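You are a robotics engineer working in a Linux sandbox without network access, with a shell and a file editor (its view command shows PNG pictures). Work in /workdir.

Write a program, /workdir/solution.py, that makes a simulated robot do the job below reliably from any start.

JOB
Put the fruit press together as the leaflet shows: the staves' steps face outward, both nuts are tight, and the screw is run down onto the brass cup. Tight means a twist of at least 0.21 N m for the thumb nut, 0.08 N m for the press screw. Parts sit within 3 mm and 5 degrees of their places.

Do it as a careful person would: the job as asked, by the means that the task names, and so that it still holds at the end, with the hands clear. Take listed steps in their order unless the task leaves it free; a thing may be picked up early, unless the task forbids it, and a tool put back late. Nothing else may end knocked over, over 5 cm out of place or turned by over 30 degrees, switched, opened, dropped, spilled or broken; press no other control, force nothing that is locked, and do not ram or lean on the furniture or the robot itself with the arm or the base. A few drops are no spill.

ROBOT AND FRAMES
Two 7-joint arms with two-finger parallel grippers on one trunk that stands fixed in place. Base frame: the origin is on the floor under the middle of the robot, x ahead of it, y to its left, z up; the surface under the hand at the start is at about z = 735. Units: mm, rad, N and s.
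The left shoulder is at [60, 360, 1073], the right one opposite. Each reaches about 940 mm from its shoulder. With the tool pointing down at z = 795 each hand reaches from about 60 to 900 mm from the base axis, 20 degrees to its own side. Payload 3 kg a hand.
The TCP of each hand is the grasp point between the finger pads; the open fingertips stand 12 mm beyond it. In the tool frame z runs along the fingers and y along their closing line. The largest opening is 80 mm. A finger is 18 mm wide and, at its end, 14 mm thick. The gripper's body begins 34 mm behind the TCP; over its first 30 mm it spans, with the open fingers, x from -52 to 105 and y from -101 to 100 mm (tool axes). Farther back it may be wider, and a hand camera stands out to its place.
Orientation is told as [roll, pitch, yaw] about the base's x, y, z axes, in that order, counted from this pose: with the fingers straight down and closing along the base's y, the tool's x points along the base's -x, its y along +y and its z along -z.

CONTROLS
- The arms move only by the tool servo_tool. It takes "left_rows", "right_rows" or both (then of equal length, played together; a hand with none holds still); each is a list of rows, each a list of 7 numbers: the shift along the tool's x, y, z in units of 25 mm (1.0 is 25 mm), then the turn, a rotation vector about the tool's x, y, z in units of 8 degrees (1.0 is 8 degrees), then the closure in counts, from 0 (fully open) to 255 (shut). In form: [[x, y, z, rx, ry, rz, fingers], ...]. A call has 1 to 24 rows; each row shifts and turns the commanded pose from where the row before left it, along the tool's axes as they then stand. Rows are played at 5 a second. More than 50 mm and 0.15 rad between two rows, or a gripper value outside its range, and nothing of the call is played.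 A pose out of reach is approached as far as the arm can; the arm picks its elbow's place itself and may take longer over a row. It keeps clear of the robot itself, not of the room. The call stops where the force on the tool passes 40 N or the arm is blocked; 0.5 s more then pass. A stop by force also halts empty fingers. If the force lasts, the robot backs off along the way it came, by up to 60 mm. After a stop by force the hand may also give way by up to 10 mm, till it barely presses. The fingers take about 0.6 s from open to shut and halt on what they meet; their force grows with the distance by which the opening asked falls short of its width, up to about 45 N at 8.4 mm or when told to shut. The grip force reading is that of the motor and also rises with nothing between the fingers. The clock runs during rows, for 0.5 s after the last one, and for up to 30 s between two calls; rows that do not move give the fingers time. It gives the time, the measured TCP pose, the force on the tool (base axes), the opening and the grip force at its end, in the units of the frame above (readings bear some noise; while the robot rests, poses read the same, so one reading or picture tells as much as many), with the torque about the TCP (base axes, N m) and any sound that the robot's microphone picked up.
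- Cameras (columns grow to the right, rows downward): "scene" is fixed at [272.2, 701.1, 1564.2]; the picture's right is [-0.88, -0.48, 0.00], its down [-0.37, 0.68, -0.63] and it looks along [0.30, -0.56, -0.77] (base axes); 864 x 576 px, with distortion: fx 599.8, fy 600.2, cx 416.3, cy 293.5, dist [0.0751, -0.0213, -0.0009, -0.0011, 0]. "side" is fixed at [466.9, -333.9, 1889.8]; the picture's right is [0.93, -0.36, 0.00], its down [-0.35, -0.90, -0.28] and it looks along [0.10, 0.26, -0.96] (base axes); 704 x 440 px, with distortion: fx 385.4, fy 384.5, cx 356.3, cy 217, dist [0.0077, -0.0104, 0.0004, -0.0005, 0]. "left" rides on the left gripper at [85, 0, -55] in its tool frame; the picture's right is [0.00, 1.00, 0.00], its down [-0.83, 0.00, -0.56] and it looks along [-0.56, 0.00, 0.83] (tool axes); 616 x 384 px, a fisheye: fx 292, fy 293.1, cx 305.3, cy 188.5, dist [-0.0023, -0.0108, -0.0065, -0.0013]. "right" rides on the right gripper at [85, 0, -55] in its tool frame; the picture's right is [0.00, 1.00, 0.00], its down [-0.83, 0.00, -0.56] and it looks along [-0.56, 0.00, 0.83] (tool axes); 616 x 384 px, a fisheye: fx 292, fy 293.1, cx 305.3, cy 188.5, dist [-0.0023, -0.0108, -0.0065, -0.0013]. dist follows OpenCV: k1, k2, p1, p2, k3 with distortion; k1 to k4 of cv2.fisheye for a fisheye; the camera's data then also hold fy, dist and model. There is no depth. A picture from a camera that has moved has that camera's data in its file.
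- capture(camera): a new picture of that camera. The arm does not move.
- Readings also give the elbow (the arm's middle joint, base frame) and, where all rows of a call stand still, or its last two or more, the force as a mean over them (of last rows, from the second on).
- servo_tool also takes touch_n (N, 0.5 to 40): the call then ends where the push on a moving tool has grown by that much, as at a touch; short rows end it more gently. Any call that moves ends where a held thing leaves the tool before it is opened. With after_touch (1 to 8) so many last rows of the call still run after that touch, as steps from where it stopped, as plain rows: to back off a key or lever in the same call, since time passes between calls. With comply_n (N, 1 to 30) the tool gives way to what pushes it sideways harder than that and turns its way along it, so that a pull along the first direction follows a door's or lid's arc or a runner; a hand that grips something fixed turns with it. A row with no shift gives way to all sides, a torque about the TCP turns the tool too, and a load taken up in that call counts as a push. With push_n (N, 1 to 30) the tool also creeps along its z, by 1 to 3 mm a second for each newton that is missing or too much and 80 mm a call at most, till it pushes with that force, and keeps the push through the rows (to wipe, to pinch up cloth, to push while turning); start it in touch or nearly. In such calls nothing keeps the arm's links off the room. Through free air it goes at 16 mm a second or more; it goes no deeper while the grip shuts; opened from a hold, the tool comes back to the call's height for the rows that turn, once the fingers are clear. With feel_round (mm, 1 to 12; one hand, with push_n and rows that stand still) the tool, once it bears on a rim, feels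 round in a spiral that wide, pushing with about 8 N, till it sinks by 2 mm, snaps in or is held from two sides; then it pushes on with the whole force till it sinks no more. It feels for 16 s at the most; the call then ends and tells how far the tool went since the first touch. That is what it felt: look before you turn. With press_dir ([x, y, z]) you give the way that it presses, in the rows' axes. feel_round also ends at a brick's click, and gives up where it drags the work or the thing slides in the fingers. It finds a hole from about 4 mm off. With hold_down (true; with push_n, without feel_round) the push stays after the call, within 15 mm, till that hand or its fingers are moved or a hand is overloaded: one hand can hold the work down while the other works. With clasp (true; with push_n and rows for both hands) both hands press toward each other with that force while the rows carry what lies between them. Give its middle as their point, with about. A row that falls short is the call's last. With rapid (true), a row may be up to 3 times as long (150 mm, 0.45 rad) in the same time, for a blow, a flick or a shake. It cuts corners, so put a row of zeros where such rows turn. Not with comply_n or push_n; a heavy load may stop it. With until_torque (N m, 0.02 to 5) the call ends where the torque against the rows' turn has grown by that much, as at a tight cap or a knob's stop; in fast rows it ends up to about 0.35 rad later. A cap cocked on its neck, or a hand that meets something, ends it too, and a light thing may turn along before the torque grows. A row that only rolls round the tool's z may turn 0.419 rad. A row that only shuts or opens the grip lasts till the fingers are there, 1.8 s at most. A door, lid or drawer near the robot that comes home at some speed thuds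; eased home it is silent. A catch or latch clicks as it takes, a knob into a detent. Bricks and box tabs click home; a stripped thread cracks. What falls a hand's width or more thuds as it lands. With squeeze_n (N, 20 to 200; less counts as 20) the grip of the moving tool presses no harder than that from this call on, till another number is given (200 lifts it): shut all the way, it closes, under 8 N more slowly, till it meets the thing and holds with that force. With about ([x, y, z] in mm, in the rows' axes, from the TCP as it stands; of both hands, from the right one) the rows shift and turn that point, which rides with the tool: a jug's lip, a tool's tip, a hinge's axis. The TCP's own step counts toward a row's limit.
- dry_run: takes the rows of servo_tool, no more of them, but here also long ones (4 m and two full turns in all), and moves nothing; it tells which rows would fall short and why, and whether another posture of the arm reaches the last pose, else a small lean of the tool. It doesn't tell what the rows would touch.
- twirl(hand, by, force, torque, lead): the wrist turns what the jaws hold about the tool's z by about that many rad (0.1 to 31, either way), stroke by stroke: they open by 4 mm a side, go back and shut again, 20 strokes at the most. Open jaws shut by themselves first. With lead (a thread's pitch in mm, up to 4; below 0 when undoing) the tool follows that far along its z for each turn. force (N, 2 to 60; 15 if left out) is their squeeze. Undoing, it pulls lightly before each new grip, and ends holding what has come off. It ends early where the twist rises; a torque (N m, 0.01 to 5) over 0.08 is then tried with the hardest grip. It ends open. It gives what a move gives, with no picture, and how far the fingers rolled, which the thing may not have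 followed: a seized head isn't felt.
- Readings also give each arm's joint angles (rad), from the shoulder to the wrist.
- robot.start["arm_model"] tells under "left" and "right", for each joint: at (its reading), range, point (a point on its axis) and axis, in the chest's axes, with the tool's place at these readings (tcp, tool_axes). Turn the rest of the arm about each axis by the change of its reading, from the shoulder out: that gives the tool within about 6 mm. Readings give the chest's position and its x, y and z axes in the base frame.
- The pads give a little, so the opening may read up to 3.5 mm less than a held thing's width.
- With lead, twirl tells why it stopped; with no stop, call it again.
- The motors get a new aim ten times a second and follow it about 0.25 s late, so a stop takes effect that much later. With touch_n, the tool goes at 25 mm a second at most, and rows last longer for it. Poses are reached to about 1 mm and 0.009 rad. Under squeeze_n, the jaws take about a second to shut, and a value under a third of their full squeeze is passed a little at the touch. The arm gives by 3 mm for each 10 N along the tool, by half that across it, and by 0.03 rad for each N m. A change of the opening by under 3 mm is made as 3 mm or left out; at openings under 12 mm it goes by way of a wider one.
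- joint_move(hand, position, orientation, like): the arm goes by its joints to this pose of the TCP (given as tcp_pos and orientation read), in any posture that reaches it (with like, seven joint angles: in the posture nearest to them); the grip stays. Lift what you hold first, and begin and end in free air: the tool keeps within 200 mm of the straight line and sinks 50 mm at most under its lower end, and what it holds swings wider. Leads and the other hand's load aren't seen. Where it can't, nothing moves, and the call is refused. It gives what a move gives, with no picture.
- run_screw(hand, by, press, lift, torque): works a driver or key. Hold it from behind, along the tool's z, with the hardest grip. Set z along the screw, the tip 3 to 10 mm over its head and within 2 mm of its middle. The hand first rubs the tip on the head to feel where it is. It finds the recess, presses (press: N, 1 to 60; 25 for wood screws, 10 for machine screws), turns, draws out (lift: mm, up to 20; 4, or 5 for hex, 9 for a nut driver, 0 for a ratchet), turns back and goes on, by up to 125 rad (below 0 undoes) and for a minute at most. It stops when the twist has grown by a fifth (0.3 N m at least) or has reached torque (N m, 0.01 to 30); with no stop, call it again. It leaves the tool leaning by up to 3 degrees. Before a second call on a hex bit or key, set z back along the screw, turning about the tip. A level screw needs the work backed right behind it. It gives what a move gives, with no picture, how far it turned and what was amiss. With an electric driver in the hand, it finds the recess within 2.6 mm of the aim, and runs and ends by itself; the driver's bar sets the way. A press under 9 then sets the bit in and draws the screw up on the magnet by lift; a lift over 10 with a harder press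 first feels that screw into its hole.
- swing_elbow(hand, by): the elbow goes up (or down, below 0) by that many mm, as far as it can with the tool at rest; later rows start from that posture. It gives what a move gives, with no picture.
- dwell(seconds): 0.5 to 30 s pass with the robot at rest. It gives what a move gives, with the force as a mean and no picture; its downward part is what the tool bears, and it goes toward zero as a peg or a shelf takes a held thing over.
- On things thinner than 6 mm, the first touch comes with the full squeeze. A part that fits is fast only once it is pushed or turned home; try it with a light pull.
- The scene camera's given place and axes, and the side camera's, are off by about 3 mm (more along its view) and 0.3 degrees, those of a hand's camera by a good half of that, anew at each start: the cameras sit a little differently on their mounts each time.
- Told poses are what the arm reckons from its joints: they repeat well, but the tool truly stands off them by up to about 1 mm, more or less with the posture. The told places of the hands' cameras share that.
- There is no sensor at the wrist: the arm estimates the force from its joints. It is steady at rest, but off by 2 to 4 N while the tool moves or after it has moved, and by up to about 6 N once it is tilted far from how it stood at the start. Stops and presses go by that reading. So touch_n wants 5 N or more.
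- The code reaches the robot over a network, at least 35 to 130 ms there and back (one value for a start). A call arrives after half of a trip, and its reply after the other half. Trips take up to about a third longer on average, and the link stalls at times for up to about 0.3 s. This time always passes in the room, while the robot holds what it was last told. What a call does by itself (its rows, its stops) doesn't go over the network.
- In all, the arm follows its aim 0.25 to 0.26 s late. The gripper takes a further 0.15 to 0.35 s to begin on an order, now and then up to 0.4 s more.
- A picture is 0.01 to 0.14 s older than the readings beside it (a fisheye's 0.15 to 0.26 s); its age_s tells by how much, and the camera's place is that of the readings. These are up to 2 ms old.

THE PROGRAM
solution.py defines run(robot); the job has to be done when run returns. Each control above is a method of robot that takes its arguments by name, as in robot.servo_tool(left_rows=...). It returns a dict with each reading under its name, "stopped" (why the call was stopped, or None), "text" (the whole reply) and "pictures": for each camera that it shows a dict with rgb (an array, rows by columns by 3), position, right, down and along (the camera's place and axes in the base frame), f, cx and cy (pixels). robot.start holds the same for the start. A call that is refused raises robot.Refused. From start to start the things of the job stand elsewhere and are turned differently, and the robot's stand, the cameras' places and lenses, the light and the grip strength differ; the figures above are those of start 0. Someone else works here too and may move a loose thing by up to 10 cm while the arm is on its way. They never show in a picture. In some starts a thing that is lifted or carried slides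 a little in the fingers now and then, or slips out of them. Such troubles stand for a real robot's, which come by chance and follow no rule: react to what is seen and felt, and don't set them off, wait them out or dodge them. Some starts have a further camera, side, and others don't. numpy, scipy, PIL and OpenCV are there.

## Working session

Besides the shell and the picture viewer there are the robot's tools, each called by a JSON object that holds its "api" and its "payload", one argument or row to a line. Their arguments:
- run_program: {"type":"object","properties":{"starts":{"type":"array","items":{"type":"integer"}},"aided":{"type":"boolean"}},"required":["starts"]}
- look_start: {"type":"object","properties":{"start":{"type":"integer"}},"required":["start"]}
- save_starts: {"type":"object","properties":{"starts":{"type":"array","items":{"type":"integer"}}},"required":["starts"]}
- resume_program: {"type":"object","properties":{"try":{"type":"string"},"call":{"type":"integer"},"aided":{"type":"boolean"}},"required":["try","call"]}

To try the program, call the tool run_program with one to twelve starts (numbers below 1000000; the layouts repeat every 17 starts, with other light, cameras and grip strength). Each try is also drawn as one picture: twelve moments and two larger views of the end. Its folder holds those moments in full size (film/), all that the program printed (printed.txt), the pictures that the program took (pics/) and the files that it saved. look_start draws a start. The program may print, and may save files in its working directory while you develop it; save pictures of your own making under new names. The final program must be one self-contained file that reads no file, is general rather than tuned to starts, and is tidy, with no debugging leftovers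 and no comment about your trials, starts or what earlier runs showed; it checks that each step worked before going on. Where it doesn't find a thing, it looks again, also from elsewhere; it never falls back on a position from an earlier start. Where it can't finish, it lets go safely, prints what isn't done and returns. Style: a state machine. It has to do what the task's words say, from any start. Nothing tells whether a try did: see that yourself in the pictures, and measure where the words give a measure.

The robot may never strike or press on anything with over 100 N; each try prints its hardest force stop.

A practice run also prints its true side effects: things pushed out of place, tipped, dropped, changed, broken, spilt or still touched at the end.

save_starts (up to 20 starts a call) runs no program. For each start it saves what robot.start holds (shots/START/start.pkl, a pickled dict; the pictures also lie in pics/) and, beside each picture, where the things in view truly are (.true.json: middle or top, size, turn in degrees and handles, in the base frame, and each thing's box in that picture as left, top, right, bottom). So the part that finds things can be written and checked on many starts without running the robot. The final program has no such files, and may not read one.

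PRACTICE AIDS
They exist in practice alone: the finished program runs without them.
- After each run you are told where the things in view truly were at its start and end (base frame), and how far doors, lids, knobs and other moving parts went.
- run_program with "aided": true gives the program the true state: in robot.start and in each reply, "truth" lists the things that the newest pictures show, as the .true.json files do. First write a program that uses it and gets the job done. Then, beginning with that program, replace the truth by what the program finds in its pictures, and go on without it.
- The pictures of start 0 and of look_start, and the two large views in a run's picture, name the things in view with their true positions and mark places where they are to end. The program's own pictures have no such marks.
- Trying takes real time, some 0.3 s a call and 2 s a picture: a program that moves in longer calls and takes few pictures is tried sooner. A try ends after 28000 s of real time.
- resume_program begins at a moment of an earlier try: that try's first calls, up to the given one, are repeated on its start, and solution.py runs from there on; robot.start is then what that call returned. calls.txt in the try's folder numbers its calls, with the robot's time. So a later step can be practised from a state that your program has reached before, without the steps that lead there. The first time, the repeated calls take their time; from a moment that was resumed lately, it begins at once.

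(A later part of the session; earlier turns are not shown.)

```bash
cd /workdir; cp -r src dev/src_039; cat src/7_machine*
```

```text
# ---------------------------------------------------------------- the state machine

class State(Enum):
    SURVEY = auto()         # look the table over
    CALIBRATE = auto()      # fit each hand's camera on the base
    CHOOSE = auto()         # plan the next move
    REACH = auto()          # go above the part and measure it
    GRASP = auto()
    CARRY = auto()
    ALIGN = auto()          # measure the part in the fingers and the place that takes it
    DRAG = auto()           # out of a corner, a fallen part that the fingers can't get round
    OFFER = auto()          # hold out a part that had fallen over to the other hand
    TAKE_OVER = auto()
    LAY_DOWN = auto()       # in the open, a fallen part that can't be handed over as it is held
    INSERT = auto()
    TIGHTEN = auto()        # a nut
    DRIVE = auto()          # the screw
    RELEASE = auto()
    CHECK = auto()          # that the part sits in its place
    RECOVER = auto()        # after a step that did not work
    SEARCH = auto()         # for a thing that is not where it was
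    EXAMINE = auto()        # a fallen part, from close by
    INSPECT = auto()        # the finished press
    SET_DOWN = auto()       # what is still held when the job can't be finished
    GIVE_UP = auto()
    DONE = auto()


LAST_RESORTS = {State.INSPECT: State.DONE, State.SET_DOWN: State.GIVE_UP, State.GIVE_UP: State.DONE}
INVENTORY = {"base": 1, "leaflet": 1, "rack": 1, "screw": 1, "beam": 1, "wide hoop": 1,
             "narrow hoop": 1, "plate": 1, "cup": 1, "nut": 2}
HOLDERS = {"stave": "rack", "screw": "block"}
LOOKOUTS = [(660, 140, 1110, 10), (440, 140, 1130, 15),     # x, sideways, z and tilt
            (440, -140, 1130, 15), (660, -140, 1110, 10)]
SEEN = 0.25             # the least match that counts as seeing a thing
SURE = 0.45             # a match that needs no wider search
CLOSE = 0.35            # the least rating that bears a fallen part out from close by
STANDOFF = 160.0        # from where a hand goes straight in to take a part from the other one
NUT_PITCH = 1.25
SCREW_PITCH = 4.0
TIGHT = 0.3             # N m, aimed at for the nuts and the screw
NUT_TWIST = 0.25        # N m, the least that will do where the fingers slide on a nut's ribs


class Assembly:
    def __init__(self, robot):
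        self.robot = robot
        readings = dict(robot.start)
        self.arms = [Arm(robot, side, readings) for side in ("left", "right")]
        self.things = []        # all that stands on the table
        self.fitted = []        # the parts that are in their places
        self.started = None     # a nut or the screw that sits on its thread
        self.overview = []
        self.table = None       # its bounds
        self.plan = None
        self.onward = None      # the other hand's plan, while the two hands meet
        self.lost = None
        self.scans = 0
        self.searches = 0       # for the thing that is lost
        self.setbacks = 0       # since the last part was fitted
        self.failures = Counter()

    def run(self):
        state = State.SURVEY
        while state is not State.DONE:
            try:
                state = getattr(self, state.name.lower())()
            except Exception as trouble:    # a setback, a refused call or anything unforeseen
                print(f"{state.name}: {trouble}")
                self.setbacks += 1
                retry = State.RECOVER if self.plan else State.SURVEY
                state = LAST_RESORTS.get(state, retry if self.setbacks < 12 else State.SET_DOWN)

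    # What is known

    def named(self, name):
        return [thing for thing in self.things if thing.name == name]

    def room(self):
        return Room(self.things)

    def around(self, thing, reach):
        """The bounds of the table within that reach of the thing."""
        middle = thing.middle[:2, 3, None].clip(*self.table.T[..., None])
        return (middle + (-reach, reach)).clip(*self.table.T[..., None])

    def open_steps(self):
        """The leaflet's steps that are still to do, each with its free seats."""
        steps = []
        for step in STEPS:
            taken = [part.pose for part in self.fitted if part.name == step.name]
            seats = [seat for seat in step.seats if not any(
                apart(self.named(step.host)[0].pose @ seat, pose) < 15 for pose in taken)]
            if seats:
                steps.append(replace(step, seats=seats))
        return steps

    def penalty(self, arm, grip):
        busy = self.plan.arm if self.plan else self.arms[0]
        return 3 * self.failures[arm, grip.kind or grip] + 1.5 * (arm is not busy)

    def blame(self, plan):
        self.failures[plan.arm, plan.grip.kind or plan.grip] += 1

    def locate(self, thing, views, spread, sigma=None, guesses=None):
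        """Measure a thing from each guess at its pose, and keep the best if it is seen there.

        Returns the match.
        """
        before = thing.pose
        others = [other for other in self.things if other is not thing]
        rated = []
        for thing.pose in guesses or [before]:
            rated.append((measure(thing, views, spread, others, sigma), thing.pose))
        match, pose = max(rated, key=first)
        thing.pose = pose if match >= SEEN else before
        for part in self.fitted if thing.name == "base" else []:
            part.pose = thing.pose @ inv(before) @ part.pose
        return match

    def locate_standing(self, thing, views, reach):
        """Measure a thing that stands within that reach of where it is thought to be."""
        if thing.strayed:
            return self.locate(thing, views, (3, 3, 3, 3, 3, 3), (1.5, 1.5, 1.5, 1, 1, 1))
        turns = {"stave": (0, 180), "nut": (0, 10, -10)}.get(thing.name, [0])
        reach = min(reach, 3) if thing.name == "stave" else reach
        return self.locate(thing, views, (reach, reach, 0, 0, 0, 6 if thing.shape.period else 0),
                           guesses=[thing.pose @ frame(yaw=turn) for turn in turns])

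    def find(self, chart, name, count):
        shape = FULL_RACK if name == "rack" else SHAPES[name]
        turns = np.arange(-60, 61, 2) if name == "leaflet" else None
        for thing in chart.find(name, self.things, count, shape, turns):
            thing.shape = SHAPES[name]
            self.things.append(thing)
            if name == "rack":
                for slot in SLOTS:
                    self.things.append(Thing("stave", SHAPES["stave"], thing.pose @ slot))
            if name == "screw":
                self.things.append(Thing("block", SHAPES["block"], thing.pose))

    def make_way(self, arm=None):
        for other in self.arms:
            if other is not arm:
                other.park(self.room())

    def lose(self, thing, how="is not where it was"):
        self.lost, self.searches = thing, 0
        return Setback(f"the {thing.name} {how}")

    # Getting ready

    def scan(self):
        """Views of the whole table; each further round is taken from other places."""
        stage = self.scans % 3
        self.scans += 1
        back, aside = 35 * stage, 15 * stage * (-1) ** stage
        views = []
        for x, y, z, tilt in LOOKOUTS:
            move_together(self.arms, [hand_frame(x - back, y + 290 * arm.sign, z, aside, tilt)
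                                      for arm in self.arms])
            views += [arm.look() for arm in self.arms]
        return views

    def survey(self):
        self.overview += self.scan()
        for arm in self.arms:
            calibrate(arm.mount, [view for view in self.overview if view.mount is arm.mount])
        chart = Chart(self.overview)
        self.table = chart.table()
        for arm, edge in zip(self.arms, self.table[1, ::-1]):
            arm.rest[1, 3] = arm.sign * np.clip(arm.sign * edge, 440, 560)
        for name, count in INVENTORY.items():
            if len(self.named(name)) < count:
                self.find(chart, name, count - len(self.named(name)))
        missing = [name for name, count in INVENTORY.items() if len(self.named(name)) < count]
        if not missing:
            return State.CALIBRATE
        print("Not seen:", ", ".join(missing))
        return State.SURVEY if self.scans < 3 else State.GIVE_UP

    def calibrate(self):
        base, = self.named("base")
        for arm in reversed(self.arms):
            self.make_way(arm)
            views = [view for view in self.overview if view.mount is arm.mount]
            for turn, opening in ((-75 * arm.sign, 50), (75 * arm.sign, 28)):
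                arm.opening = opening
                lookout = arm.facing(base.pose) @ frame(-90, yaw=turn) @ hand_frame(-60, 0, 253)
                views.append(arm.look_from(lookout, self.room()))
            calibrate(arm.mount, views, base)
        for thing in self.things[1:]:
            self.locate_standing(thing, self.overview, 8 if thing.name == "block" else 3)
        return State.CHOOSE

    # Fitting a part

    def choose(self):
        steps = self.open_steps()
        if not steps:
            return State.INSPECT
        step = steps[0]
        host, = self.named(step.host)
        parts = [part for part in self.named(step.name) if part not in self.fitted]
        if self.started:
            parts = [self.started]
            seat = min(step.seats, key=lambda seat: apart(host.pose @ seat, self.started.pose))
            step = replace(step, seats=[seat], grips=[grip for grip in step.grips if grip.upright])
        fallen = [part for part in parts if lean(part.pose) > 25]
        standing = [part for part in parts if part not in fallen]
        in_the_way = any(apart(part.middle, host.pose) < 115 for part in fallen)
        plan = None
        if standing:
            plan = (self.plan_rescue(fallen, HARD if in_the_way else EASY)
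                    or make_plan(step, standing, host, self.things, self.arms, self.penalty))
        if not self.started and (not plan or plan.grip.cost >= POOR):
            plan = self.plan_rescue(parts, HARD) or plan
        if not plan:
            print(f"No hand can bring the {step.name} to its place")
            return State.GIVE_UP
        self.plan = plan
        return State.REACH

    def reach(self):
        plan, arm, part = self.plan, self.plan.arm, self.plan.part
        self.make_way(arm)
        arm.opening = plan.step.opening
        pick = part.pose @ plan.grip.approach
        arm.travel(shifted(pick, 45 * UP), self.room())
        if self.locate_standing(part, [arm.look()], 6) < SEEN:
            raise self.lose(part)
        if plan.host is not TABLETOP and not plan.step.thread and plan.fulfilled():
            return State.CHECK
        if differ(pick, part.pose @ plan.grip.approach, 5, 20):
            raise Setback(f"the {part.name} stands otherwise than planned")
        if self.setbacks < 4 and not arm.can_carry(pick, plan.target @ plan.grip.approach):
            arm.park(self.room())
            raise Setback(f"the {arm.side} arm would fall short with the {part.name}")
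        return State.DRAG if plan.dragging else State.GRASP

    def grasp(self):
        plan, arm, part = self.plan, self.plan.arm, self.plan.part
        pick = part.pose @ plan.grip.approach
        left = arm.lower(pick, touch=8)
        if self.locate_standing(part, [arm.look()], 3) < SEEN:
            raise self.lose(part)
        if left > 4 or differ(pick, part.pose @ plan.grip.approach, 4, 20):
            raise Setback(f"the fingers did not get round the {part.name}")
        arm.grip(0)
        if abs(arm.opening - plan.step.width) > 4:
            raise Setback(f"the fingers did not close on the {part.name}")
        self.things.remove(part)
        plan.take_up()
        if plan.passing:
            self.draw_out()
            plan.seat = part.pose = self.held_pose()
            part.strayed = True
        return self.screwing() if part is self.started else State.CARRY

    def turn_back(self):
        self.plan = self.plan.reversed(self.room(), self.table)

    def seated_pose(self):
        """The tool's pose once the part that it holds is in its seat."""
        return self.plan.target @ self.plan.grip.pose @ inv(self.plan.arm.load.pose)

    def held_pose(self):
        return self.plan.arm.pose @ self.plan.arm.load.pose @ inv(self.plan.grip.pose)

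    def carry(self):
        arm = self.plan.arm
        arm.move(shifted(arm.pose, 24 * UP), step=8)
        arm.check_load()
        arm.travel(shifted(self.seated_pose(), (self.plan.step.depth + 8) * UP), self.room())
        if self.plan.host is TABLETOP and self.plan.part.strayed:
            return State.OFFER if self.plan.passing else State.LAY_DOWN
        return State.ALIGN

    def align(self):
        """Two views, so that the part in the fingers is seen against two backgrounds."""
        plan, arm, load = self.plan, self.plan.arm, self.plan.arm.load
        views, before = [arm.look()], load.pose
        aside = plan.step.aside * plan.target[:3, 1]
        arm.travel(shifted(arm.pose @ frame(8, 8), aside), self.room())
        views.append(arm.look())
        spread, sigma = (3, 0.5, 3, 1, 3, 1), (1.5, 0.3, 1, 0.6, 1.5, 0.6)
        match = self.locate(load, views, spread, sigma)
        if match < SURE:
            near = load.pose
            slides = itertools.product((0, -6, 6), (0, -6, 6), (0, -6, 6, -12, 12))
            slid = self.locate(load, views, spread, sigma,
                               [before @ frame(x, 0, z, pitch=turn) for x, z, turn in slides])
            match, load.pose = (slid, load.pose) if slid > match + 0.1 else (match, near)
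        moved = norm(untwist(inv(before) @ load.pose)) > 5
        fingers = finger_points(plan.step.width + 4)
        blocked = moved and arm.cost(self.seated_pose(), fingers, self.room()) == math.inf
        if plan.putting_back:
            load.pose = before if blocked else load.pose
            return State.INSERT
        if match < SEEN:
            raise Setback(f"the {load.name} is not seen in the fingers")
        self.locate(plan.host, views, (6, 6, 0, 0, 0, 4))
        if self.locate(plan.host, views, (2, 2, 1, 0, 0, 2), (0.8, 0.8, 0.5, 0, 0, 0.5)) < SEEN:
            raise self.lose(plan.host)
        if blocked:
            self.turn_back()
        if blocked or moved and not (plan.tries and match >= SURE):
            raise Setback(f"the {load.name} has slid in the fingers")
        return State.INSERT

    def insert(self):
        plan, arm, step = self.plan, self.plan.arm, self.plan.step
        goal, depth = shifted(self.seated_pose(), step.thread * UP), step.depth - step.thread
        if arm.lower(shifted(goal, (depth + 4) * UP), touch=10) < 3:
            if 2 < arm.lower(goal, touch=6, beyond=4) < depth + 4:
                arm.press([arm.pose] * 2, 8, feel_round=3)
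                arm.check_load()
        short = arm.pose[2, 3] - goal[2, 3] > step.settles
        if short and (plan.host is not TABLETOP or plan.tries < 2):
            raise Setback(f"the {step.name} did not go in")
< truncated lines 321-377 >
...st way, under that cost, to pick up one of the parts for the other hand.

        Failing that, one that at least brings it to a better place.
        """
        best = None
        for part, arm in itertools.product((p for p in parts if p.name in HOLDS), self.arms):
            room = Room([thing for thing in self.things if thing is not part])
            rescue = Rescue(part, arm, room, self.table)
            drags = rescue.drags() if limit > EASY else []
            for cost, plan in itertools.chain(rescue.pickups(), drags):
                if cost < limit:
                    cost += self.penalty(arm, plan.grip)
                    cost += 25 if plan.passing and not self.plan_onward(plan) else 0
                if cost < limit:
                    limit, best = cost, plan
        return best

    def drag(self):
        plan, arm, part = self.plan, self.plan.arm, self.plan.part
        if abs(arm.lower(part.pose @ plan.grip.pose, touch=6, beyond=6)) > 5:
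            raise Setback(f"the fingertips did not come down on the {part.name}")
        start = shifted(arm.pose, -2.5 * UP)
        end = shifted(start, (plan.seat - part.pose)[:3, 3] * (1, 1, 0))
        arm.play([start] * 2 + straight(start, end, 6) + [end], touch_n=20)
        part.pose, part.strayed = shifted(part.pose, (arm.pose - start)[:3, 3] * (1, 1, 0)), True
        raise Setback(f"the {part.name} had to be dragged out of a corner")

    def draw_out(self):
        """Pull the part out from under the base's tray, if it lies partly there."""
        arm, (base,) = self.plan.arm, self.named("base")
        points = apply(inv(base.pose) @ arm.pose, surface(arm.load.solids(), 8))
        under = 122 - norm(points[points[:, 2] < 30, :2], axis=1).min(initial=122)
        if under > 0:
            outward = (arm.pose - base.pose)[:3, 3] * (1, 1, 0)
            arm.move(shifted(arm.pose, 2 * UP + 1.2 * under * unit(outward)), 5, touch_n=8)

    def offer(self):
        giver, onward = self.plan.arm, self.plan_onward(self.plan)
        if not onward:
            self.turn_back()
            raise Setback(f"the other hand can't take the {giver.load.name}")
        self.make_way()
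        self.onward, taker, part = onward, onward.arm, onward.part
        in_hand = giver.load.pose @ part.pose
        giver.swing(meeting(giver, in_hand @ onward.grip.pose))
        part.pose = giver.pose @ in_hand
        taker.grip(onward.step.opening)
        taker.swing(part.pose @ onward.grip.pose @ frame(z=-STANDOFF))
        return State.TAKE_OVER

    def take_over(self):
        plan, onward = self.plan, self.onward
        giver, taker, part = plan.arm, onward.arm, onward.part
        expected, views = part.pose, []
        for short in (frame(-10, 12, -75), frame(z=-45)):
            if taker.move(expected @ onward.grip.pose @ short, 20):
                raise Setback(f"the {taker.side} arm was stopped on its way")
            views.append(taker.look())
        giver.check_load()
        fingers = [Thing("fingers", finger_shape(giver.opening), giver.pose)]
        identify(part, lookalikes(part), views, fingers, (7, 7, 7, 7, 7, 7))
        if identify(part, lookalikes(part), views, fingers, (4, 4, 4, 3, 3, 3)) < SEEN:
            raise Setback(f"the {part.name} is not seen in the other hand")
        if differ(expected @ onward.grip.pose, part.pose @ onward.grip.pose, 10, 20):
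            pick = plan.seat @ plan.grip.pose
            plan.grip = replace(plan.grip, pose=inv(part.pose) @ giver.pose)
            plan.seat = plan.part.pose = pick @ inv(plan.grip.pose)
            plan.take_up()
            raise Setback(f"the {part.name} is held otherwise than thought")
        if taker.move(part.pose @ onward.grip.pose, 5, touch_n=8):
            raise Setback(f"the fingers did not get round the {part.name}")
        taker.grip(0)
        if abs(taker.opening - onward.step.width) > 4:
            taker.grip(onward.step.opening)
            raise Setback(f"the fingers did not close on the {part.name}")
        self.plan, giver.load = onward, None
        onward.take_up()
        part.pose = frame(*plan.part.pose[:2, 3], TABLE, heading(onward.target))
        giver.grip(plan.step.opening)
        self.withdraw()
        return State.CARRY

    def withdraw(self):
        """End a meeting of the hands; the empty one leaves first."""
        for arm in sorted(self.arms, key=lambda arm: bool(arm.load)) if self.onward else []:
            if not arm.load:
                arm.move(arm.pose @ frame(z=-STANDOFF), 16)
            arm.swing(arm.rest)
        self.onward = None

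    def lay_down(self):
        self.plan.arm.lower(self.seated_pose(), touch=6, beyond=25)
        self.let_go()
        return self.look_again(State.EXAMINE)

    # Threads

    def screwing(self):
        return State.TIGHTEN if self.plan.part.name == "nut" else State.DRIVE

    def wring(self, free, enough):
        """Turn on in small steps till the twist, less that of the free wrist, is enough.

        Returns the twist that two readings bear out, or a single one that is twice as much.
        """
        twists = [0.0, 0.0]
        while len(twists) < 26 and self.plan.arm.wound > -150 and twists[-2] < enough:
            twist_now = self.plan.arm.feel_twist(1.6) - free
            twists = sorted(twists + [twist_now] * (2 if twist_now > 0.6 else 1))
        return twists[-2]

    def tight(self, twist_reached):
        print(f"The {self.plan.part.name} is tight: {twist_reached:.2f} N m")
        self.started = None
        return State.RELEASE

    def tighten(self):
        arm = self.plan.arm
        for _ in range(6):
            if not arm.call("twirl", hand=arm.side, by=31, lead=NUT_PITCH, torque=TIGHT):
                continue
            arm.opening = self.plan.step.opening
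            if arm.wound < -90:
                arm.play(arm.rolls(-90, 20))
            free = np.mean([arm.feel_twist(1.6) for _ in range(5)][1:])
            arm.grip(0)
            reached = self.wring(free, 1.5 * TIGHT)
            if reached > NUT_TWIST:
                return self.tight(reached)
        raise Setback("the nut does not come tight")

    def drive(self):
        """Half a turn at a time; the fingers go back over the top of the bar."""
        plan, arm = self.plan, self.plan.arm
        hold = hand_frame(*arm.pose[:3, 3], heading(arm.pose @ FINGERS_DOWN))
        bottom = self.seated_pose()[2, 3]
        free = [arm.feel_twist(5)]
        for _ in range(18):
            while arm.wound > -80:
                near = hold[2, 3] - bottom < 4.5
                stopped = arm.press(arm.rolls(min(arm.wound + 90, 96 if near else 200),
                                              4 if near else 15), 4, until_torque=0.25)
                reached = self.wring(np.median(free), TIGHT) if stopped else 0
                if reached >= TIGHT:
                    return self.tight(reached)
            free.append(arm.reading("ft_torque")[2])
            turned = (heading(hold @ inv(arm.pose)) + 20) % 360 - 20
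            hold = shifted(hold @ frame(yaw=turned - 180), -SCREW_PITCH * turned / 360 * UP)
            arm.grip(plan.step.width + 10)
            arm.play([shifted(arm.pose, 24 * UP)] * 2)
            arm.play(arm.rolls(-180, 20))
            arm.lower(hold, touch=8)
            arm.grip(0)
            if abs(arm.opening - plan.step.width) > 4:
                break
        raise Setback("the screw does not come down onto the cup")

    # When something has gone wrong

    def recover(self):
        plan, arm = self.plan, self.plan.arm
        plan.tries += 1
        if arm.load and arm.opening < 3 and not self.started:
            plan.part.pose, arm.load = self.held_pose(), None
            self.lose(plan.part)
        if self.onward:
            self.blame(self.onward)
            self.withdraw()
        if arm.load and not self.started:
            if self.lost:
                return State.SEARCH
            if plan.tries > (1 if plan.passing else 3) and not plan.putting_back:
                self.blame(plan)
                self.turn_back()
            return State.CARRY
        self.blame(plan)
        self.let_go()
        if self.lost:
            return State.SEARCH
        if self.started:
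            return State.CHOOSE
        if plan.part.strayed:
            return self.look_again(State.EXAMINE)
        return State.CHOOSE if self.setbacks % 3 else self.look_again(State.SEARCH)

    def look_again(self, state):
        self.lost, self.searches = self.plan.part, 0
        return state

    def look_round(self, arm, centre):
        """A view from where the hand is, and three of the table about that pose."""
        views = [arm.look()]
        self.make_way(arm)
        if not arm.load:
            arm.opening = 80
        if arm.splayed:
            arm.park(self.room())
        for turn in (0, 60, -60):
            lookout = arm.facing(centre) @ frame(-60, yaw=turn) @ hand_frame(-40, 0, 280, 0, 10)
            views.append(arm.look_from(lookout, self.room()))
        return views

    def homes(self, thing):
        """The free places that would hold the thing upright, or nearly so."""
        name = thing.name
        poses = [host.pose @ seat for step in self.open_steps()[:1] if step.name == name
                 for host in self.named(step.host) for seat in step.seats]
        if name == "stave":
            poses += [self.named("rack")[0].pose @ slot @ frame(pitch=pitch)
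                      for slot in SLOTS for pitch in (0, 8, -8)]
            poses += [pose @ frame(yaw=180) for pose in poses]
        if name == "screw":
            poses += [self.named("block")[0].pose @ frame(yaw=yaw) for yaw in range(0, 180, 12)]
        others = [other for other in self.named(name) if other is not thing]
        return [pose for pose in poses if all(apart(pose, other.pose) > 9 for other in others)]

    def riders(self, thing):
        """The parts that stand on or in the thing, each with its pose in the thing's frame."""
        riders = {}
        for part in self.things:
            support = "base" if part.pose[2, 3] > TABLE + 30 else HOLDERS.get(part.name)
            if thing.name == support and not part.strayed and apart(part.pose, thing.pose) < 110:
                riders[part] = inv(thing.pose) @ part.pose
        return riders

    def spot(self, thing, views, region):
        """Find the thing in one of its homes or in the region; returns whether it was found."""
        before, riders = thing.pose, self.riders(thing)
        guesses = [] if thing.strayed else [before]
        guesses += [pose for pose in self.homes(thing) if apart(pose, before) < 120]
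        reach = 8 if thing.name == "base" else 3
        spread = (reach, reach, 0, 0, 0, 6 if thing.shape.period else 0)
        if guesses and self.locate(thing, views, spread, guesses=guesses) > 0.35:
            self.locate(thing, views, spread)
            thing.strayed = False
        else:
            others = [other for other in self.things if other is not thing and other not in riders]
            upright = [found.pose for found in Chart(views, region).find(thing.name, others)]
            if any(step.name == thing.name for step in STEPS) and thing not in self.fitted:
                thing.strayed = True
                seen = Hunt(thing, views, region, others).run(upright) > SEEN
            elif seen := bool(upright):
                turn = wrap(heading(upright[0]) - heading(before), thing.shape.period or 360)
                thing.pose = frame(*upright[0][:3, 3], heading(before) + turn)
            if not seen:
                thing.pose = before
                return False
        for rider, place in riders.items():
            rider.pose = thing.pose @ place
        return True

    def search(self):
        """Round the place where the thing was, and then over the whole table."""
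        thing = self.lost
        self.searches += 1
        if self.searches > 3:
            print(f"The {thing.name} is not seen")
            return State.SET_DOWN
        if self.searches == 1:
            views, region = self.look_round(self.plan.arm, thing.pose), self.around(thing, 220)
        else:
            self.make_way()
            views, region = self.scan(), self.table
        for support in self.named(HOLDERS.get(thing.name)) + self.named("base"):
            if support is not thing and apart(support.pose, thing.pose) < 120:
                self.spot(support, views, region)
        if not self.spot(thing, views, region):
            return State.SEARCH
        if thing not in self.things:
            self.things.append(thing)
        return State.EXAMINE if thing.strayed else self.found()

    def examine(self):
        """Close views from three sides bear the find out and tell which way up it lies."""
        part, room = self.lost, self.room()
        rounds = {arm: [arm.close_up(part.middle, turn, room) for turn in (-105, 0, 105)]
                  for arm in self.arms}
        arm = min(self.arms, key=lambda arm: sum(map(first, rounds[arm])))
        self.make_way(arm)
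        arm.opening = 80
        views = [arm.look_from(lookout, room) for _, lookout in rounds[arm]]
        others = [thing for thing in self.things if thing is not part]
        if Hunt(part, views, self.around(part, 90), others).run([part.pose]) < CLOSE:
            return State.SEARCH
        part.level_off()
        return self.found()

    def found(self):
        print(f"Found the {self.lost.name} again")
        self.lost = None
        return State.CARRY if self.plan.arm.load else State.CHOOSE

    # The end

    def inspect(self):
        """Look the parts over once more, but for the staves, which the hoops now hold and hide."""
        base, = self.named("base")
        arm = self.plan.arm
        views = self.look_round(arm, base.pose)
        self.make_way()
        self.locate_standing(base, views, 3)
        amiss = []
        for part in self.fitted[len(POCKETS):]:
            before = part.pose
            match = self.locate(part, views, (3, 3, 3, 0, 0, 0))
            if match >= SEEN and norm((part.pose - before)[:3, 3]) > 3:
                amiss.append(part.name)
        print("Out of place: " + ", ".join(amiss) if amiss else "The press is put together")
        return State.DONE

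    def set_down(self):
        self.withdraw()
        if self.plan and self.plan.arm.load and not self.started:
            self.turn_back()
            self.carry()
            self.plan.arm.lower(self.seated_pose(), touch=6, beyond=25)
        return State.GIVE_UP

    def give_up(self):
        fitted = Counter(part.name for part in self.fitted)
        missing = [step.name for step in STEPS if fitted[step.name] < len(step.seats)]
        print("Not done:", ", ".join(missing))
        if self.plan:
            self.let_go()
        self.make_way()
        return State.DONE


def run(robot):
    Assembly(robot).run()
```

```bash
cd /workdir; sed -n 318,382p src/7_machine.py; cat dev/lg.sh; cat dev/dbg.py; cat dev/ev.py; cat dev/h1.py
```

```text
        short = arm.pose[2, 3] - goal[2, 3] > step.settles
        if short and (plan.host is not TABLETOP or plan.tries < 2):
            raise Setback(f"the {step.name} did not go in")
        if step.thread:
            self.started = plan.part
        return self.screwing() if step.thread and plan.grip.upright else State.RELEASE

    def let_go(self):
        plan, arm = self.plan, self.plan.arm
        if arm.load:
            plan.part.pose, arm.load = self.held_pose(), None
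            self.things.append(plan.part)
        arm.grip(plan.step.opening)
        top = arm.above(shifted(arm.pose, 45 * UP), self.room())
        start = shifted(arm.pose, 16 * UP)
        arm.play(straight(arm.pose, start, 8) + straight(start, top) + [top] * 2)

    def release(self):
        self.let_go()
        if self.plan.host is not TABLETOP:
            return State.CHECK
        self.plan.part.pose = self.plan.seat
        return State.CHOOSE

    def check(self):
        plan, part = self.plan, self.plan.part
        above = plan.step.thread if self.started else 0
        pose = frame(*part.pose[:2, 3], plan.target[2, 3] + above, heading(part.pose))
        turns = {"nut": (0, 10, -10), "screw": range(-40, 41, 8)}.get(part.name, [0])
        tip = 0 if plan.step.thread else 1
        spread, sigma = (3, 3, 3, 2 * tip, 2 * tip, 5), (1, 1, 1, tip, tip, 2)
        guesses = [pose @ frame(yaw=turn) for turn in turns]
        if self.locate(part, [plan.arm.look()], spread, sigma, guesses) < SEEN:
            raise self.lose(part)
        if not plan.fulfilled(above):
            self.started = part if plan.step.thread else None
            raise self.lose(part, "does not sit in its place")
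        if not self.started:
            self.fitted.append(part)
            self.setbacks = 0
        return State.CHOOSE

    # A part that has fallen over

    def plan_onward(self, plan):
        """How the other hand would take the plan's part and fit it, or None.

        The pose of that plan's part is told in the tool frame of the hand that gives it.
        """
        taker, = (arm for arm in self.arms if arm is not plan.arm)
        step = self.open_steps()[0]
        part = replace(plan.part, pose=frame(*taker.rest[:3, 3], taker.easy_yaw(taker.rest)))
        hand = Thing("hand", hand_shape(plan.step.width), part.pose @ plan.grip.pose)
        things = [thing for thing in self.things if thing is not plan.part] + [hand]
        onward = make_plan(step, [part], *self.named(step.host), things, [taker], self.penalty)
        part.pose = inv(hand.pose) @ part.pose
        return onward

    def plan_rescue(self, parts, limit):
        """The easiest way, under that cost, to pick up one of the parts for the other hand.

        Failing that, one that at least brings it to a better place.
        """
        best = None
        for part, arm in itertools.product((p for p in parts if p.name in HOLDS), self.arms):
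#!/bin/bash
# lg.sh RUN FROM TO : condensed log
awk -v a=$2 -v b=$3 '{ if (match($0,/#[0-9]+/)) n=substr($0,RSTART+1,RLENGTH-1)+0; if (n>=a && n<=b) print }' /workdir/runs/$1/log.txt | grep -E "${4:-@|!!!|=====|FORCED}" | sed -E 's/\(([0-9.]+), ([0-9]+)\)/\1:\2/g; s/0\.([0-9]+:)/.\1/g' | cut -c1-${5:-190}


# ---- debug tail
import pickle, io, time as _time, traceback, base64, zlib
np.set_printoptions(precision=2, suppress=True, linewidth=250)
_log = open('log.txt', 'w', buffering=1); _looks = []; _events = []; _checks = []
def L(*a): print(*a, file=_log)
_n = [0]; _RESUME = None
def _f(v, d=1): return '[' + ' '.join('%.*f' % (d, x) for x in v) + ']'
_call = Arm.call
def call(self, control, **a):
    r = _call(self, control, **a); rd = self.readings; _n[0] += 1
    rows = a.get(self.side + '_rows'); o = ' '.join('%s=%s' % (k, v) for k, v in a.items() if not k.endswith('_rows') and k not in ('hand', 'press_dir'))
    extra = [l.replace('the force on the tool changed by as much as was asked', 'TOUCH').split('; the commanded')[0][:200] for l in rd['text'].split('\n') if not l.startswith(('left_', 'right_', 'time', 'chest', 'stops so', 'left joints allow', 'right joints allow'))]
    s = stance(self.pose, self.easy_yaw(self.pose) + self.wound)
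    L('  #%d t%.0f %s %s %s' % (_n[0], rd['time'], self.side[0], len(rows) if rows else control, o), _f(s), 'F' + _f(self.reading('wrist_force')), 'Tz', self.reading('ft_torque')[2], 'w', self.opening, 'q3 %.0f' % math.degrees(self.reading('joint angles')[2]) if abs(self.reading('joint angles')[2]) > .7 else '', '|'.join(extra))
    return r
Arm.call = call
_cc = Arm.can_carry
def can_carry(self, a, b):
    real = self.robot
    class R:
        def dry_run(_, **k):
            r = real.dry_run(**k); _n[0] += 1
            if _n[0] < 30 or any('short' in x for x in r): L('  #%d dry' % _n[0], len(list(k.values())[0]), [x[:300] for x in r['text'].split('\n') if not x.startswith(('left_', 'right_', 'time', 'chest'))])
            return r
    self.robot = R()
    try: return _cc(self, a, b)
    finally: self.robot = real
Arm.can_carry = can_carry
_look = Arm.look
def look(self):
    real = self.robot; got = {}
    class R:
        def capture(_, **k): got.update(real.capture(**k)); return got
    self.robot = R()
    try: v = _look(self)
    finally: self.robot = real
    _n[0] += 1; v.n = _n[0]; v.side = self.side; v.w = self.opening
    T = got.get('truth') or []; v.truth = T['things'] if isinstance(T, dict) else T
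    _looks.append(dict(n=v.n, side=v.side, w=v.w, pose=v.pose, truth=v.truth)); return v
Arm.look = look
_locate = Assembly.locate
def locate(self, thing, views, spread, *a, **k):
    b = thing.pose; m = _locate(self, thing, views, spread, *a, **k)
    if len(views) < 5:
        L('    @%d %s%s m%.2f' % (views[-1].n, thing.name, '(held)' * thing.held, m), _f(untwist(inv(b) @ thing.pose)), '->', _f(untwist(thing.pose)) if thing.held else _f(np.r_[thing.pose[:3, 3], heading(thing.pose)]))
        ld = [a.load for a in self.arms if a.load]
        _events.append(dict(n=[v.n for v in views], side=views[0].side, w=views[0].w, pose=views[0].pose, mount=views[0].mount.pose, name=thing.name, held=thing.held, before=b, after=thing.pose, m=m,
            grip=self.plan.grip.pose if self.plan else None, load=(ld[0].name, ld[0].pose) if ld else None, things=[(t.name, t.pose) for t in self.things if t is not thing]))
    return m
Assembly.locate = locate
def _true(t, views):
    m = apply(t.pose, t.shape.middle); c = [np.array(x['centre']) - m for v in views for x in v.truth if t.name.split()[-1] in x['name'] and 'rack' not in x['name']]
    return 'true' + _f(min(c, key=norm), 0) if c else ''
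_identify = identify; _inhunt = [0]; _rated = []
def identify(thing, guesses, views, others, *a):
    b = thing.pose; guesses = list(guesses); R = [(_identify(thing, [g], views, others, *a), thing.pose) for g in guesses]
    m, thing.pose = max(R, key=lambda r: r[0]); _rated[:] = [round(r[0], 2) for r in R]
    if not _inhunt[0]:
        L('    @%d identify %s m%.2f' % (views[-1].n, thing.name, m), _f(untwist(inv(b) @ thing.pose)), _true(thing, views), _f(_rated, 2))
        _events.append(dict(n=[v.n for v in views], side=views[0].side, w=views[0].w, pose=views[0].pose, mount=views[0].mount.pose, name=thing.name, held=False, before=b, after=thing.pose, m=m, grip=None, load=None, things=[]))
    return m
_hunt = Hunt.run
def hunt(self, hints):
    _inhunt[0] = 1; r = _hunt(self, hints); _inhunt[0] = 0; t = self.thing; views = self.views
    L('    @%d HUNT%d %s r%.2f' % (views[0].n, len(views), t.name, r), _f(apply(t.pose, t.shape.middle), 0), _true(t, views), 'lean %.0f' % lean(t.pose), _f(t.pose[2, :3], 1), _f(_rated, 2))
    _events.append(dict(n=[v.n for v in views], side=views[0].side, w=views[0].w, pose=views[0].pose, mount=views[0].mount.pose, name=t.name, held=False, before=t.pose, after=t.pose, m=r, grip=None, load=None, things=[(o.name, o.pose) for o in self.others], hunt=True, region=self.region))
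    return r
Hunt.run = hunt
def _shared(robot):
    d = {'robot': robot, **{'shape' + k: v for k, v in SHAPES.items()}, **{k: v for k, v in globals().items() if isinstance(v, type) and v.__module__ == Arm.__module__}}
    for s in STEPS:
        d['step' + s.name] = s
        d.update({'grip%s%d' % (s.name, i): g for i, g in enumerate(s.grips)})
    return d
def _dump(A):
    ids = {id(v): k for k, v in _shared(A.robot).items()}
    class P(pickle.Pickler):
        def persistent_id(self, o):
            if isinstance(o, View): return 'view'
            return ids.get(id(o))
    rd = A.arms[0].readings; keep = {k: rd.pop(k) for k in ('pictures', 'truth') if k in rd}
    f = io.BytesIO(); P(f).dump(A.__dict__); rd.update(keep); return zlib.compress(f.getvalue())
def _wrap(name):
    f = getattr(Assembly, name)
    def g(self):
        L(name.upper(), 'after #%d cpu %.0f' % (_n[0], _time.process_time()))
        _checks.append((_n[0], name.upper(), _dump(self)))
        try: r = f(self)
        except Setback as e: L('  !!!', e); raise
        except Exception as e: L('  !!! ERROR', traceback.format_exc()); raise
        if name == 'choose' and r is State.REACH:
            p = self.plan; L('=====', p.part.name, p.arm.side, 'grip', _f(stance(p.grip.pose, 0)), p.grip.kind, 'seat', _f(untwist(p.seat), 0))
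        if name == 'calibrate':
            for a in self.arms: L('  mount', _f(untwist(inv(CAMERA) @ a.mount.pose), 2))
            for t in self.things: L('  ', t.name, _f(np.r_[t.pose[:3, 3], heading(t.pose)]))
        return r
    setattr(Assembly, name, g)
for _s in State:
    if _s is not State.DONE: _wrap(_s.name.lower())
def run(robot):
    state = State.SURVEY
    if _RESUME:
        _n[0], name, blob = _RESUME; state = State[name]; sh = _shared(robot)
        class U(pickle.Unpickler):
            def persistent_load(self, k): return sh.get(k)
        robot.start.setdefault('arm_model', {s: dict(point=[[0, 0, 0]]) for s in ('left', 'right')})
        A = Assembly(robot); A.__dict__.update(U(io.BytesIO(zlib.decompress(base64.b64decode(blob)))).load())
        A.overview = []
        for a in A.arms: a.__dict__.update({k: v for k, v in Arm(robot, a.side, {}).__dict__.items() if k not in a.__dict__})
    else: A = Assembly(robot)
    if _RESUME:
        def once(): del A.survey; return state
        A.survey = once
    try: A.run()
    except Exception: traceback.print_exc(); L(traceback.format_exc())
    pickle.dump(dict(events=_events, looks=_looks, checks=_checks, things=[(t.name, t.pose) for t in A.things], mounts={a.side: a.mount.pose for a in A.arms}), open('events.pkl', 'wb'))
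    print('time', A.arms[0].readings['time'], 'cpu', round(_time.process_time()))
from dv import *
import sys, os
class Run:
    def __init__(s,name):
        s.dir=glob.glob(f'/workdir/runs/{name}*')[0] if '_' in name else None
        if os.path.isdir(f'/workdir/runs/{name}'): s.dir=f'/workdir/runs/{name}'
        s.D=pickle.load(open(s.dir+'/events.pkl','rb')); s.events=s.D['events']
        pics=[f for f in sorted(glob.glob(s.dir+'/pics/*.png'),key=lambda f:int(f.split('/')[-1].split('_')[0])) if '/000_' not in f]
        looks=s.D.get('looks')
        if looks is None:
            caps=[int(l.split()[0]) for l in open(s.dir+'/calls.txt') if 'capture' in l]; s.pic=dict(zip(caps,pics)); s.looks={}
        else:
            s.looks={l['n']:l for l in looks}; s.pic=dict(zip([l['n'] for l in looks],pics[-len(looks):]))
    def view(s,n,e=None):
        e=s.looks.get(n) or e; f=s.pic[n]
        d=json.load(open(f.replace('.png','.json'))); d['rgb']=cv2.imread(f)[:,:,::-1].copy()
        return View(d,e['pose'],Mount(s.D['mounts'][e['side']].copy()),e['w'])
    def case(s,e,which='after'):
        v=s.view(e['n'][0],e)
        mk=lambda name,pose,held:Thing(name,SHAPES[name].moved(inv(e['grip'])) if held else SHAPES[name],pose,held)
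        t=mk(e['name'],e[which],e['held']); others=[mk(n,p,False) for n,p in e['things']]
        if e['load'] and not e['held']: others.append(mk(*e['load'],True))
        return v,t,others
    def at(s,n,name=None): return [e for e in s.events if e['n'][0]==n and name in(None,e['name'])]
if __name__=='__main__':
    R=Run(sys.argv[1]); ims=[]
    for a in sys.argv[2:]:
        n,*o=a.split(':'); o=o+['']*3
        if o[0]=='raw':
            im=cv2.imread(R.pic[int(n)]); ims.append(cv2.resize(im[:,116:500],(500,500))); continue
        e=R.at(int(n))[int(o[0] or 0)]; v,t,others=R.case(e,'before' if o[1]=='b' else 'after')
        ims.append(show(v,[t],others,size=500,gain=1.6)); cv2.putText(ims[-1],f"{n} {t.name} {e['m']:.2f}",(5,18),0,.6,(255,255,255),2)
    c=min(3,len(ims)); ims+=[ims[0]*0]*(-len(ims)%c)
    cv2.imwrite('/workdir/out/a.png',np.vstack([np.hstack(ims[i:i+c]) for i in range(0,len(ims),c)]))
def checkpoint(blob):
    import io,zlib
    d={'shape'+k:v for k,v in SHAPES.items()}; d.update({k:v for k,v in vars(sol).items() if isinstance(v,type)})
    for s in STEPS:
        d['step'+s.name]=s; d.update({'grip%s%d'%(s.name,i):g for i,g in enumerate(s.grips)})
    class U(pickle.Unpickler):
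        def persistent_load(self,k): return d.get(k)
    A=Assembly.__new__(Assembly); A.__dict__.update(U(io.BytesIO(zlib.decompress(blob))).load()); return A
from ev import *
def case(R,e):
    mk=lambda name,pose,held:Thing(name,SHAPES[name].moved(inv(e['grip'])) if held else SHAPES[name],pose,held)
    views=[R.view(n) for n in e['n']]
    ld=mk(*e['load'],True) if e['load'] else None
    for v in views:
        if ld: v.carried.append(ld)
    return views,[mk(n,p,False) for n,p in e['things']]
if __name__=='__main__':
    R=Run('036_start69')
    for e in R.events:
        if e['name']=='base' and len(e['n'])==2 and e['n'][-1] in (280,289,338,365):
            views,others=case(R,e)
            t=Thing('base',SHAPES['base'],e['before'])
            print(e['n'],np.r_[t.pose[:3,3],heading(t.pose)].round(1))
            for k in range(3):
                m=measure(t,views,(2,2,1,0,0,2),others,(0.8,0.8,0.5,0,0,0.5)); print('  narrow',round(m,2),np.r_[t.pose[:3,3],heading(t.pose)].round(1))
            t.pose=e['before']
            for sp,sg in (((6,6,0,0,0,4),None),((2,2,1,0,0,2),(0.8,0.8,0.5,0,0,0.5))):
                m=measure(t,views,sp,others,sg); print('  wide',round(m,2),np.r_[t.pose[:3,3],heading(t.pose)].round(1))
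            p=t.pose
            for yaw in (-3,-1.5,0,1.5,3):
                t.pose=p@frame(yaw=yaw)
                m=measure(t,views,(1,1,0,0,0,1),others,(0.8,0.8,0.5,0,0,1)); print('  yaw',yaw,round(m,3),np.r_[t.pose[:3,3],heading(t.pose)].round(1))
```

```bash
cd /workdir; ls runs | tail -30; for s in 84 87 101 104; do echo == $s; grep -n -i -E "not seen|not where|did not|slid" runs/039_start$s/printed.txt; done
```

```text
036_start74
036_start76
036_start78
036_start79
036_start80
037_start67
038_start81
038_start82
038_start83
038_start85
038_start86
038_start89
038_start90
038_start91
038_start93
038_start94
038_start96
038_start97
039_start100
039_start101
039_start102
039_start103
039_start104
039_start84
039_start87
039_start88
039_start92
039_start95
039_start98
039_start99
== 84
1:INSERT: the stave did not go in
2:INSERT: the stave did not go in
3:INSERT: the stave did not go in
4:INSERT: the stave did not go in
5:INSERT: the stave did not go in
6:INSERT: the stave did not go in
7:ALIGN: the nut is not seen in the fingers
8:ALIGN: the nut is not seen in the fingers
9:ALIGN: the nut is not seen in the fingers
10:ALIGN: the nut is not seen in the fingers
12:GRASP: the nut is not where it was
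14:GRASP: the nut is not where it was
17:ALIGN: the screw is not seen in the fingers
18:ALIGN: the screw is not seen in the fingers
19:ALIGN: the screw has slid in the fingers
== 87
1:ALIGN: the stave is not seen in the fingers
2:ALIGN: the stave is not seen in the fingers
3:ALIGN: the stave is not seen in the fingers
4:ALIGN: the stave is not seen in the fingers
5:INSERT: the stave did not go in
8:GRASP: the stave is not where it was
10:GRASP: the stave is not where it was
15:REACH: the cup is not where it was
== 101
3:ALIGN: the stave is not seen in the fingers
4:ALIGN: the stave is not seen in the fingers
5:ALIGN: the stave is not seen in the fingers
6:ALIGN: the stave is not seen in the fingers
9:INSERT: the plate did not go in
10:INSERT: the plate did not go in
== 104
1:INSERT: the stave did not go in
2:INSERT: the stave did not go in
3:INSERT: the stave did not go in
4:REACH: the wide hoop is not where it was
```

```bash
cd /workdir; grep -n -B14 -A3 "nut is not seen in the fingers" runs/039_start84/log.txt | cut -c1-170 | head -80
```

```text
536-REACH after #344 cpu 97
537-  #345 t722 r 18  [587.6 -521.1 793.2 17.6 -0.1 -0.2] F[-0.8 0.7 1.1] Tz -0.11 w 45.9  
538-    @346 nut m0.81 [-0.2 -0.2 0.0 0.0 0.0 1.7] -> [586.8 -521.9 735.0 19.3]
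539-GRASP after #347 cpu 98
540-  #348 t725 r 11 touch_n=8 [586.9 -522.5 749.8 19.4 0.0 0.1] F[-1.4 2.3 3.3] Tz 0.06 w 45.9  
541-    @349 nut m0.60 [0.2 -0.0 0.0 0.0 0.0 -0.2] -> [587.0 -521.8 735.0 19.2]
542-  #350 t726 r 1  [586.8 -522.5 749.7 19.4 0.0 0.1] F[-1.4 2.3 3.3] Tz 0.06 w 30.6  
543-CARRY after #350 cpu 98
544-  #351 t728 r 4  [586.5 -522.1 773.5 19.4 0.0 0.2] F[-0.4 -0.8 3.8] Tz 0.01 w 30.6  
545-  #352 t732 r 19  [596.4 -183.7 971.9 92.0 -0.1 -0.1] F[-0.2 0.6 -0.1] Tz -0.22 w 30.6  
546-ALIGN after #352 cpu 98
547-  #354 t734 r 3  [589.2 -192.1 971.6 92.0 0.0 -0.1] F[0.4 0.3 0.4] Tz -0.17 w 30.6  
548-    @355 nut(held) m0.20 [0.0 0.0 0.0 0.0 0.0 0.0] -> [0.0 0.0 0.0 0.0 0.0 0.0]
549-    @355 nut(held) m0.24 [0.0 0.0 0.0 0.0 0.0 0.0] -> [0.0 0.0 0.0 0.0 0.0 0.0]
550:  !!! the nut is not seen in the fingers
551-RECOVER after #355 cpu 100
552-CARRY after #355 cpu 100
553-  #356 t737 r 4  [589.2 -192.0 995.5 92.0 -0.1 -0.1] F[0.1 1.2 0.0] Tz -0.1 w 30.6  
554-  #357 t738 r 3  [596.2 -183.2 970.6 92.4 -0.1 -0.1] F[-2.3 -0.8 -0.6] Tz -0.23 w 30.6  
555-ALIGN after #357 cpu 100
556-  #359 t740 r 3  [588.4 -191.5 970.6 92.5 -0.1 -0.1] F[2.1 0.5 0.3] Tz -0.21 w 30.6  
557-    @360 nut(held) m0.21 [0.0 0.0 0.0 0.0 0.0 0.0] -> [0.0 0.0 0.0 0.0 0.0 0.0]
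558-    @360 nut(held) m0.24 [0.0 0.0 0.0 0.0 0.0 0.0] -> [0.0 0.0 0.0 0.0 0.0 0.0]
559:  !!! the nut is not seen in the fingers
560-RECOVER after #360 cpu 104
561-CARRY after #360 cpu 104
562-  #361 t745 r 4  [588.9 -191.2 994.9 92.4 -0.1 -0.1] F[-1.5 0.5 1.1] Tz -0.18 w 30.6  
563-  #362 t746 r 3  [596.8 -183.2 970.1 92.4 0.1 0.0] F[-2.3 2.9 1.6] Tz -0.12 w 30.6  
564-ALIGN after #362 cpu 104
565-  #364 t748 r 5  [588.8 -191.7 975.6 92.4 0.1 -0.0] F[-1.4 1.8 1.5] Tz 0.0 w 30.6  
566-    @365 nut(held) m0.20 [0.0 0.0 0.0 0.0 0.0 0.0] -> [0.0 0.0 0.0 0.0 0.0 0.0]
567-    @365 nut(held) m0.24 [0.0 0.0 0.0 0.0 0.0 0.0] -> [0.0 0.0 0.0 0.0 0.0 0.0]
568:  !!! the nut is not seen in the fingers
569-RECOVER after #365 cpu 107
570-CARRY after #365 cpu 107
571-  #366 t752 r 4  [588.7 -191.6 1000.5 92.4 0.1 -0.0] F[-0.6 2.1 0.1] Tz -0.14 w 30.6  
572-  #367 t753 r 3  [596.8 -182.9 970.1 91.9 0.1 0.1] F[0.9 0.2 1.2] Tz -0.12 w 30.6  
573-ALIGN after #367 cpu 107
574-  #369 t755 r 5  [589.4 -191.6 975.9 91.8 0.1 0.1] F[-1.4 0.7 2.2] Tz -0.23 w 30.6  
575-    @370 nut(held) m0.22 [0.0 0.0 0.0 0.0 0.0 0.0] -> [0.0 0.0 0.0 0.0 0.0 0.0]
576-    @370 nut(held) m0.24 [0.0 0.0 0.0 0.0 0.0 0.0] -> [0.0 0.0 0.0 0.0 0.0 0.0]
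577:  !!! the nut is not seen in the fingers
578-RECOVER after #370 cpu 110
579-CARRY after #370 cpu 110
580-  #371 t760 r 4  [589.2 -191.3 999.9 91.8 0.1 0.1] F[-0.8 0.0 -0.7] Tz -0.3 w 30.6  
```

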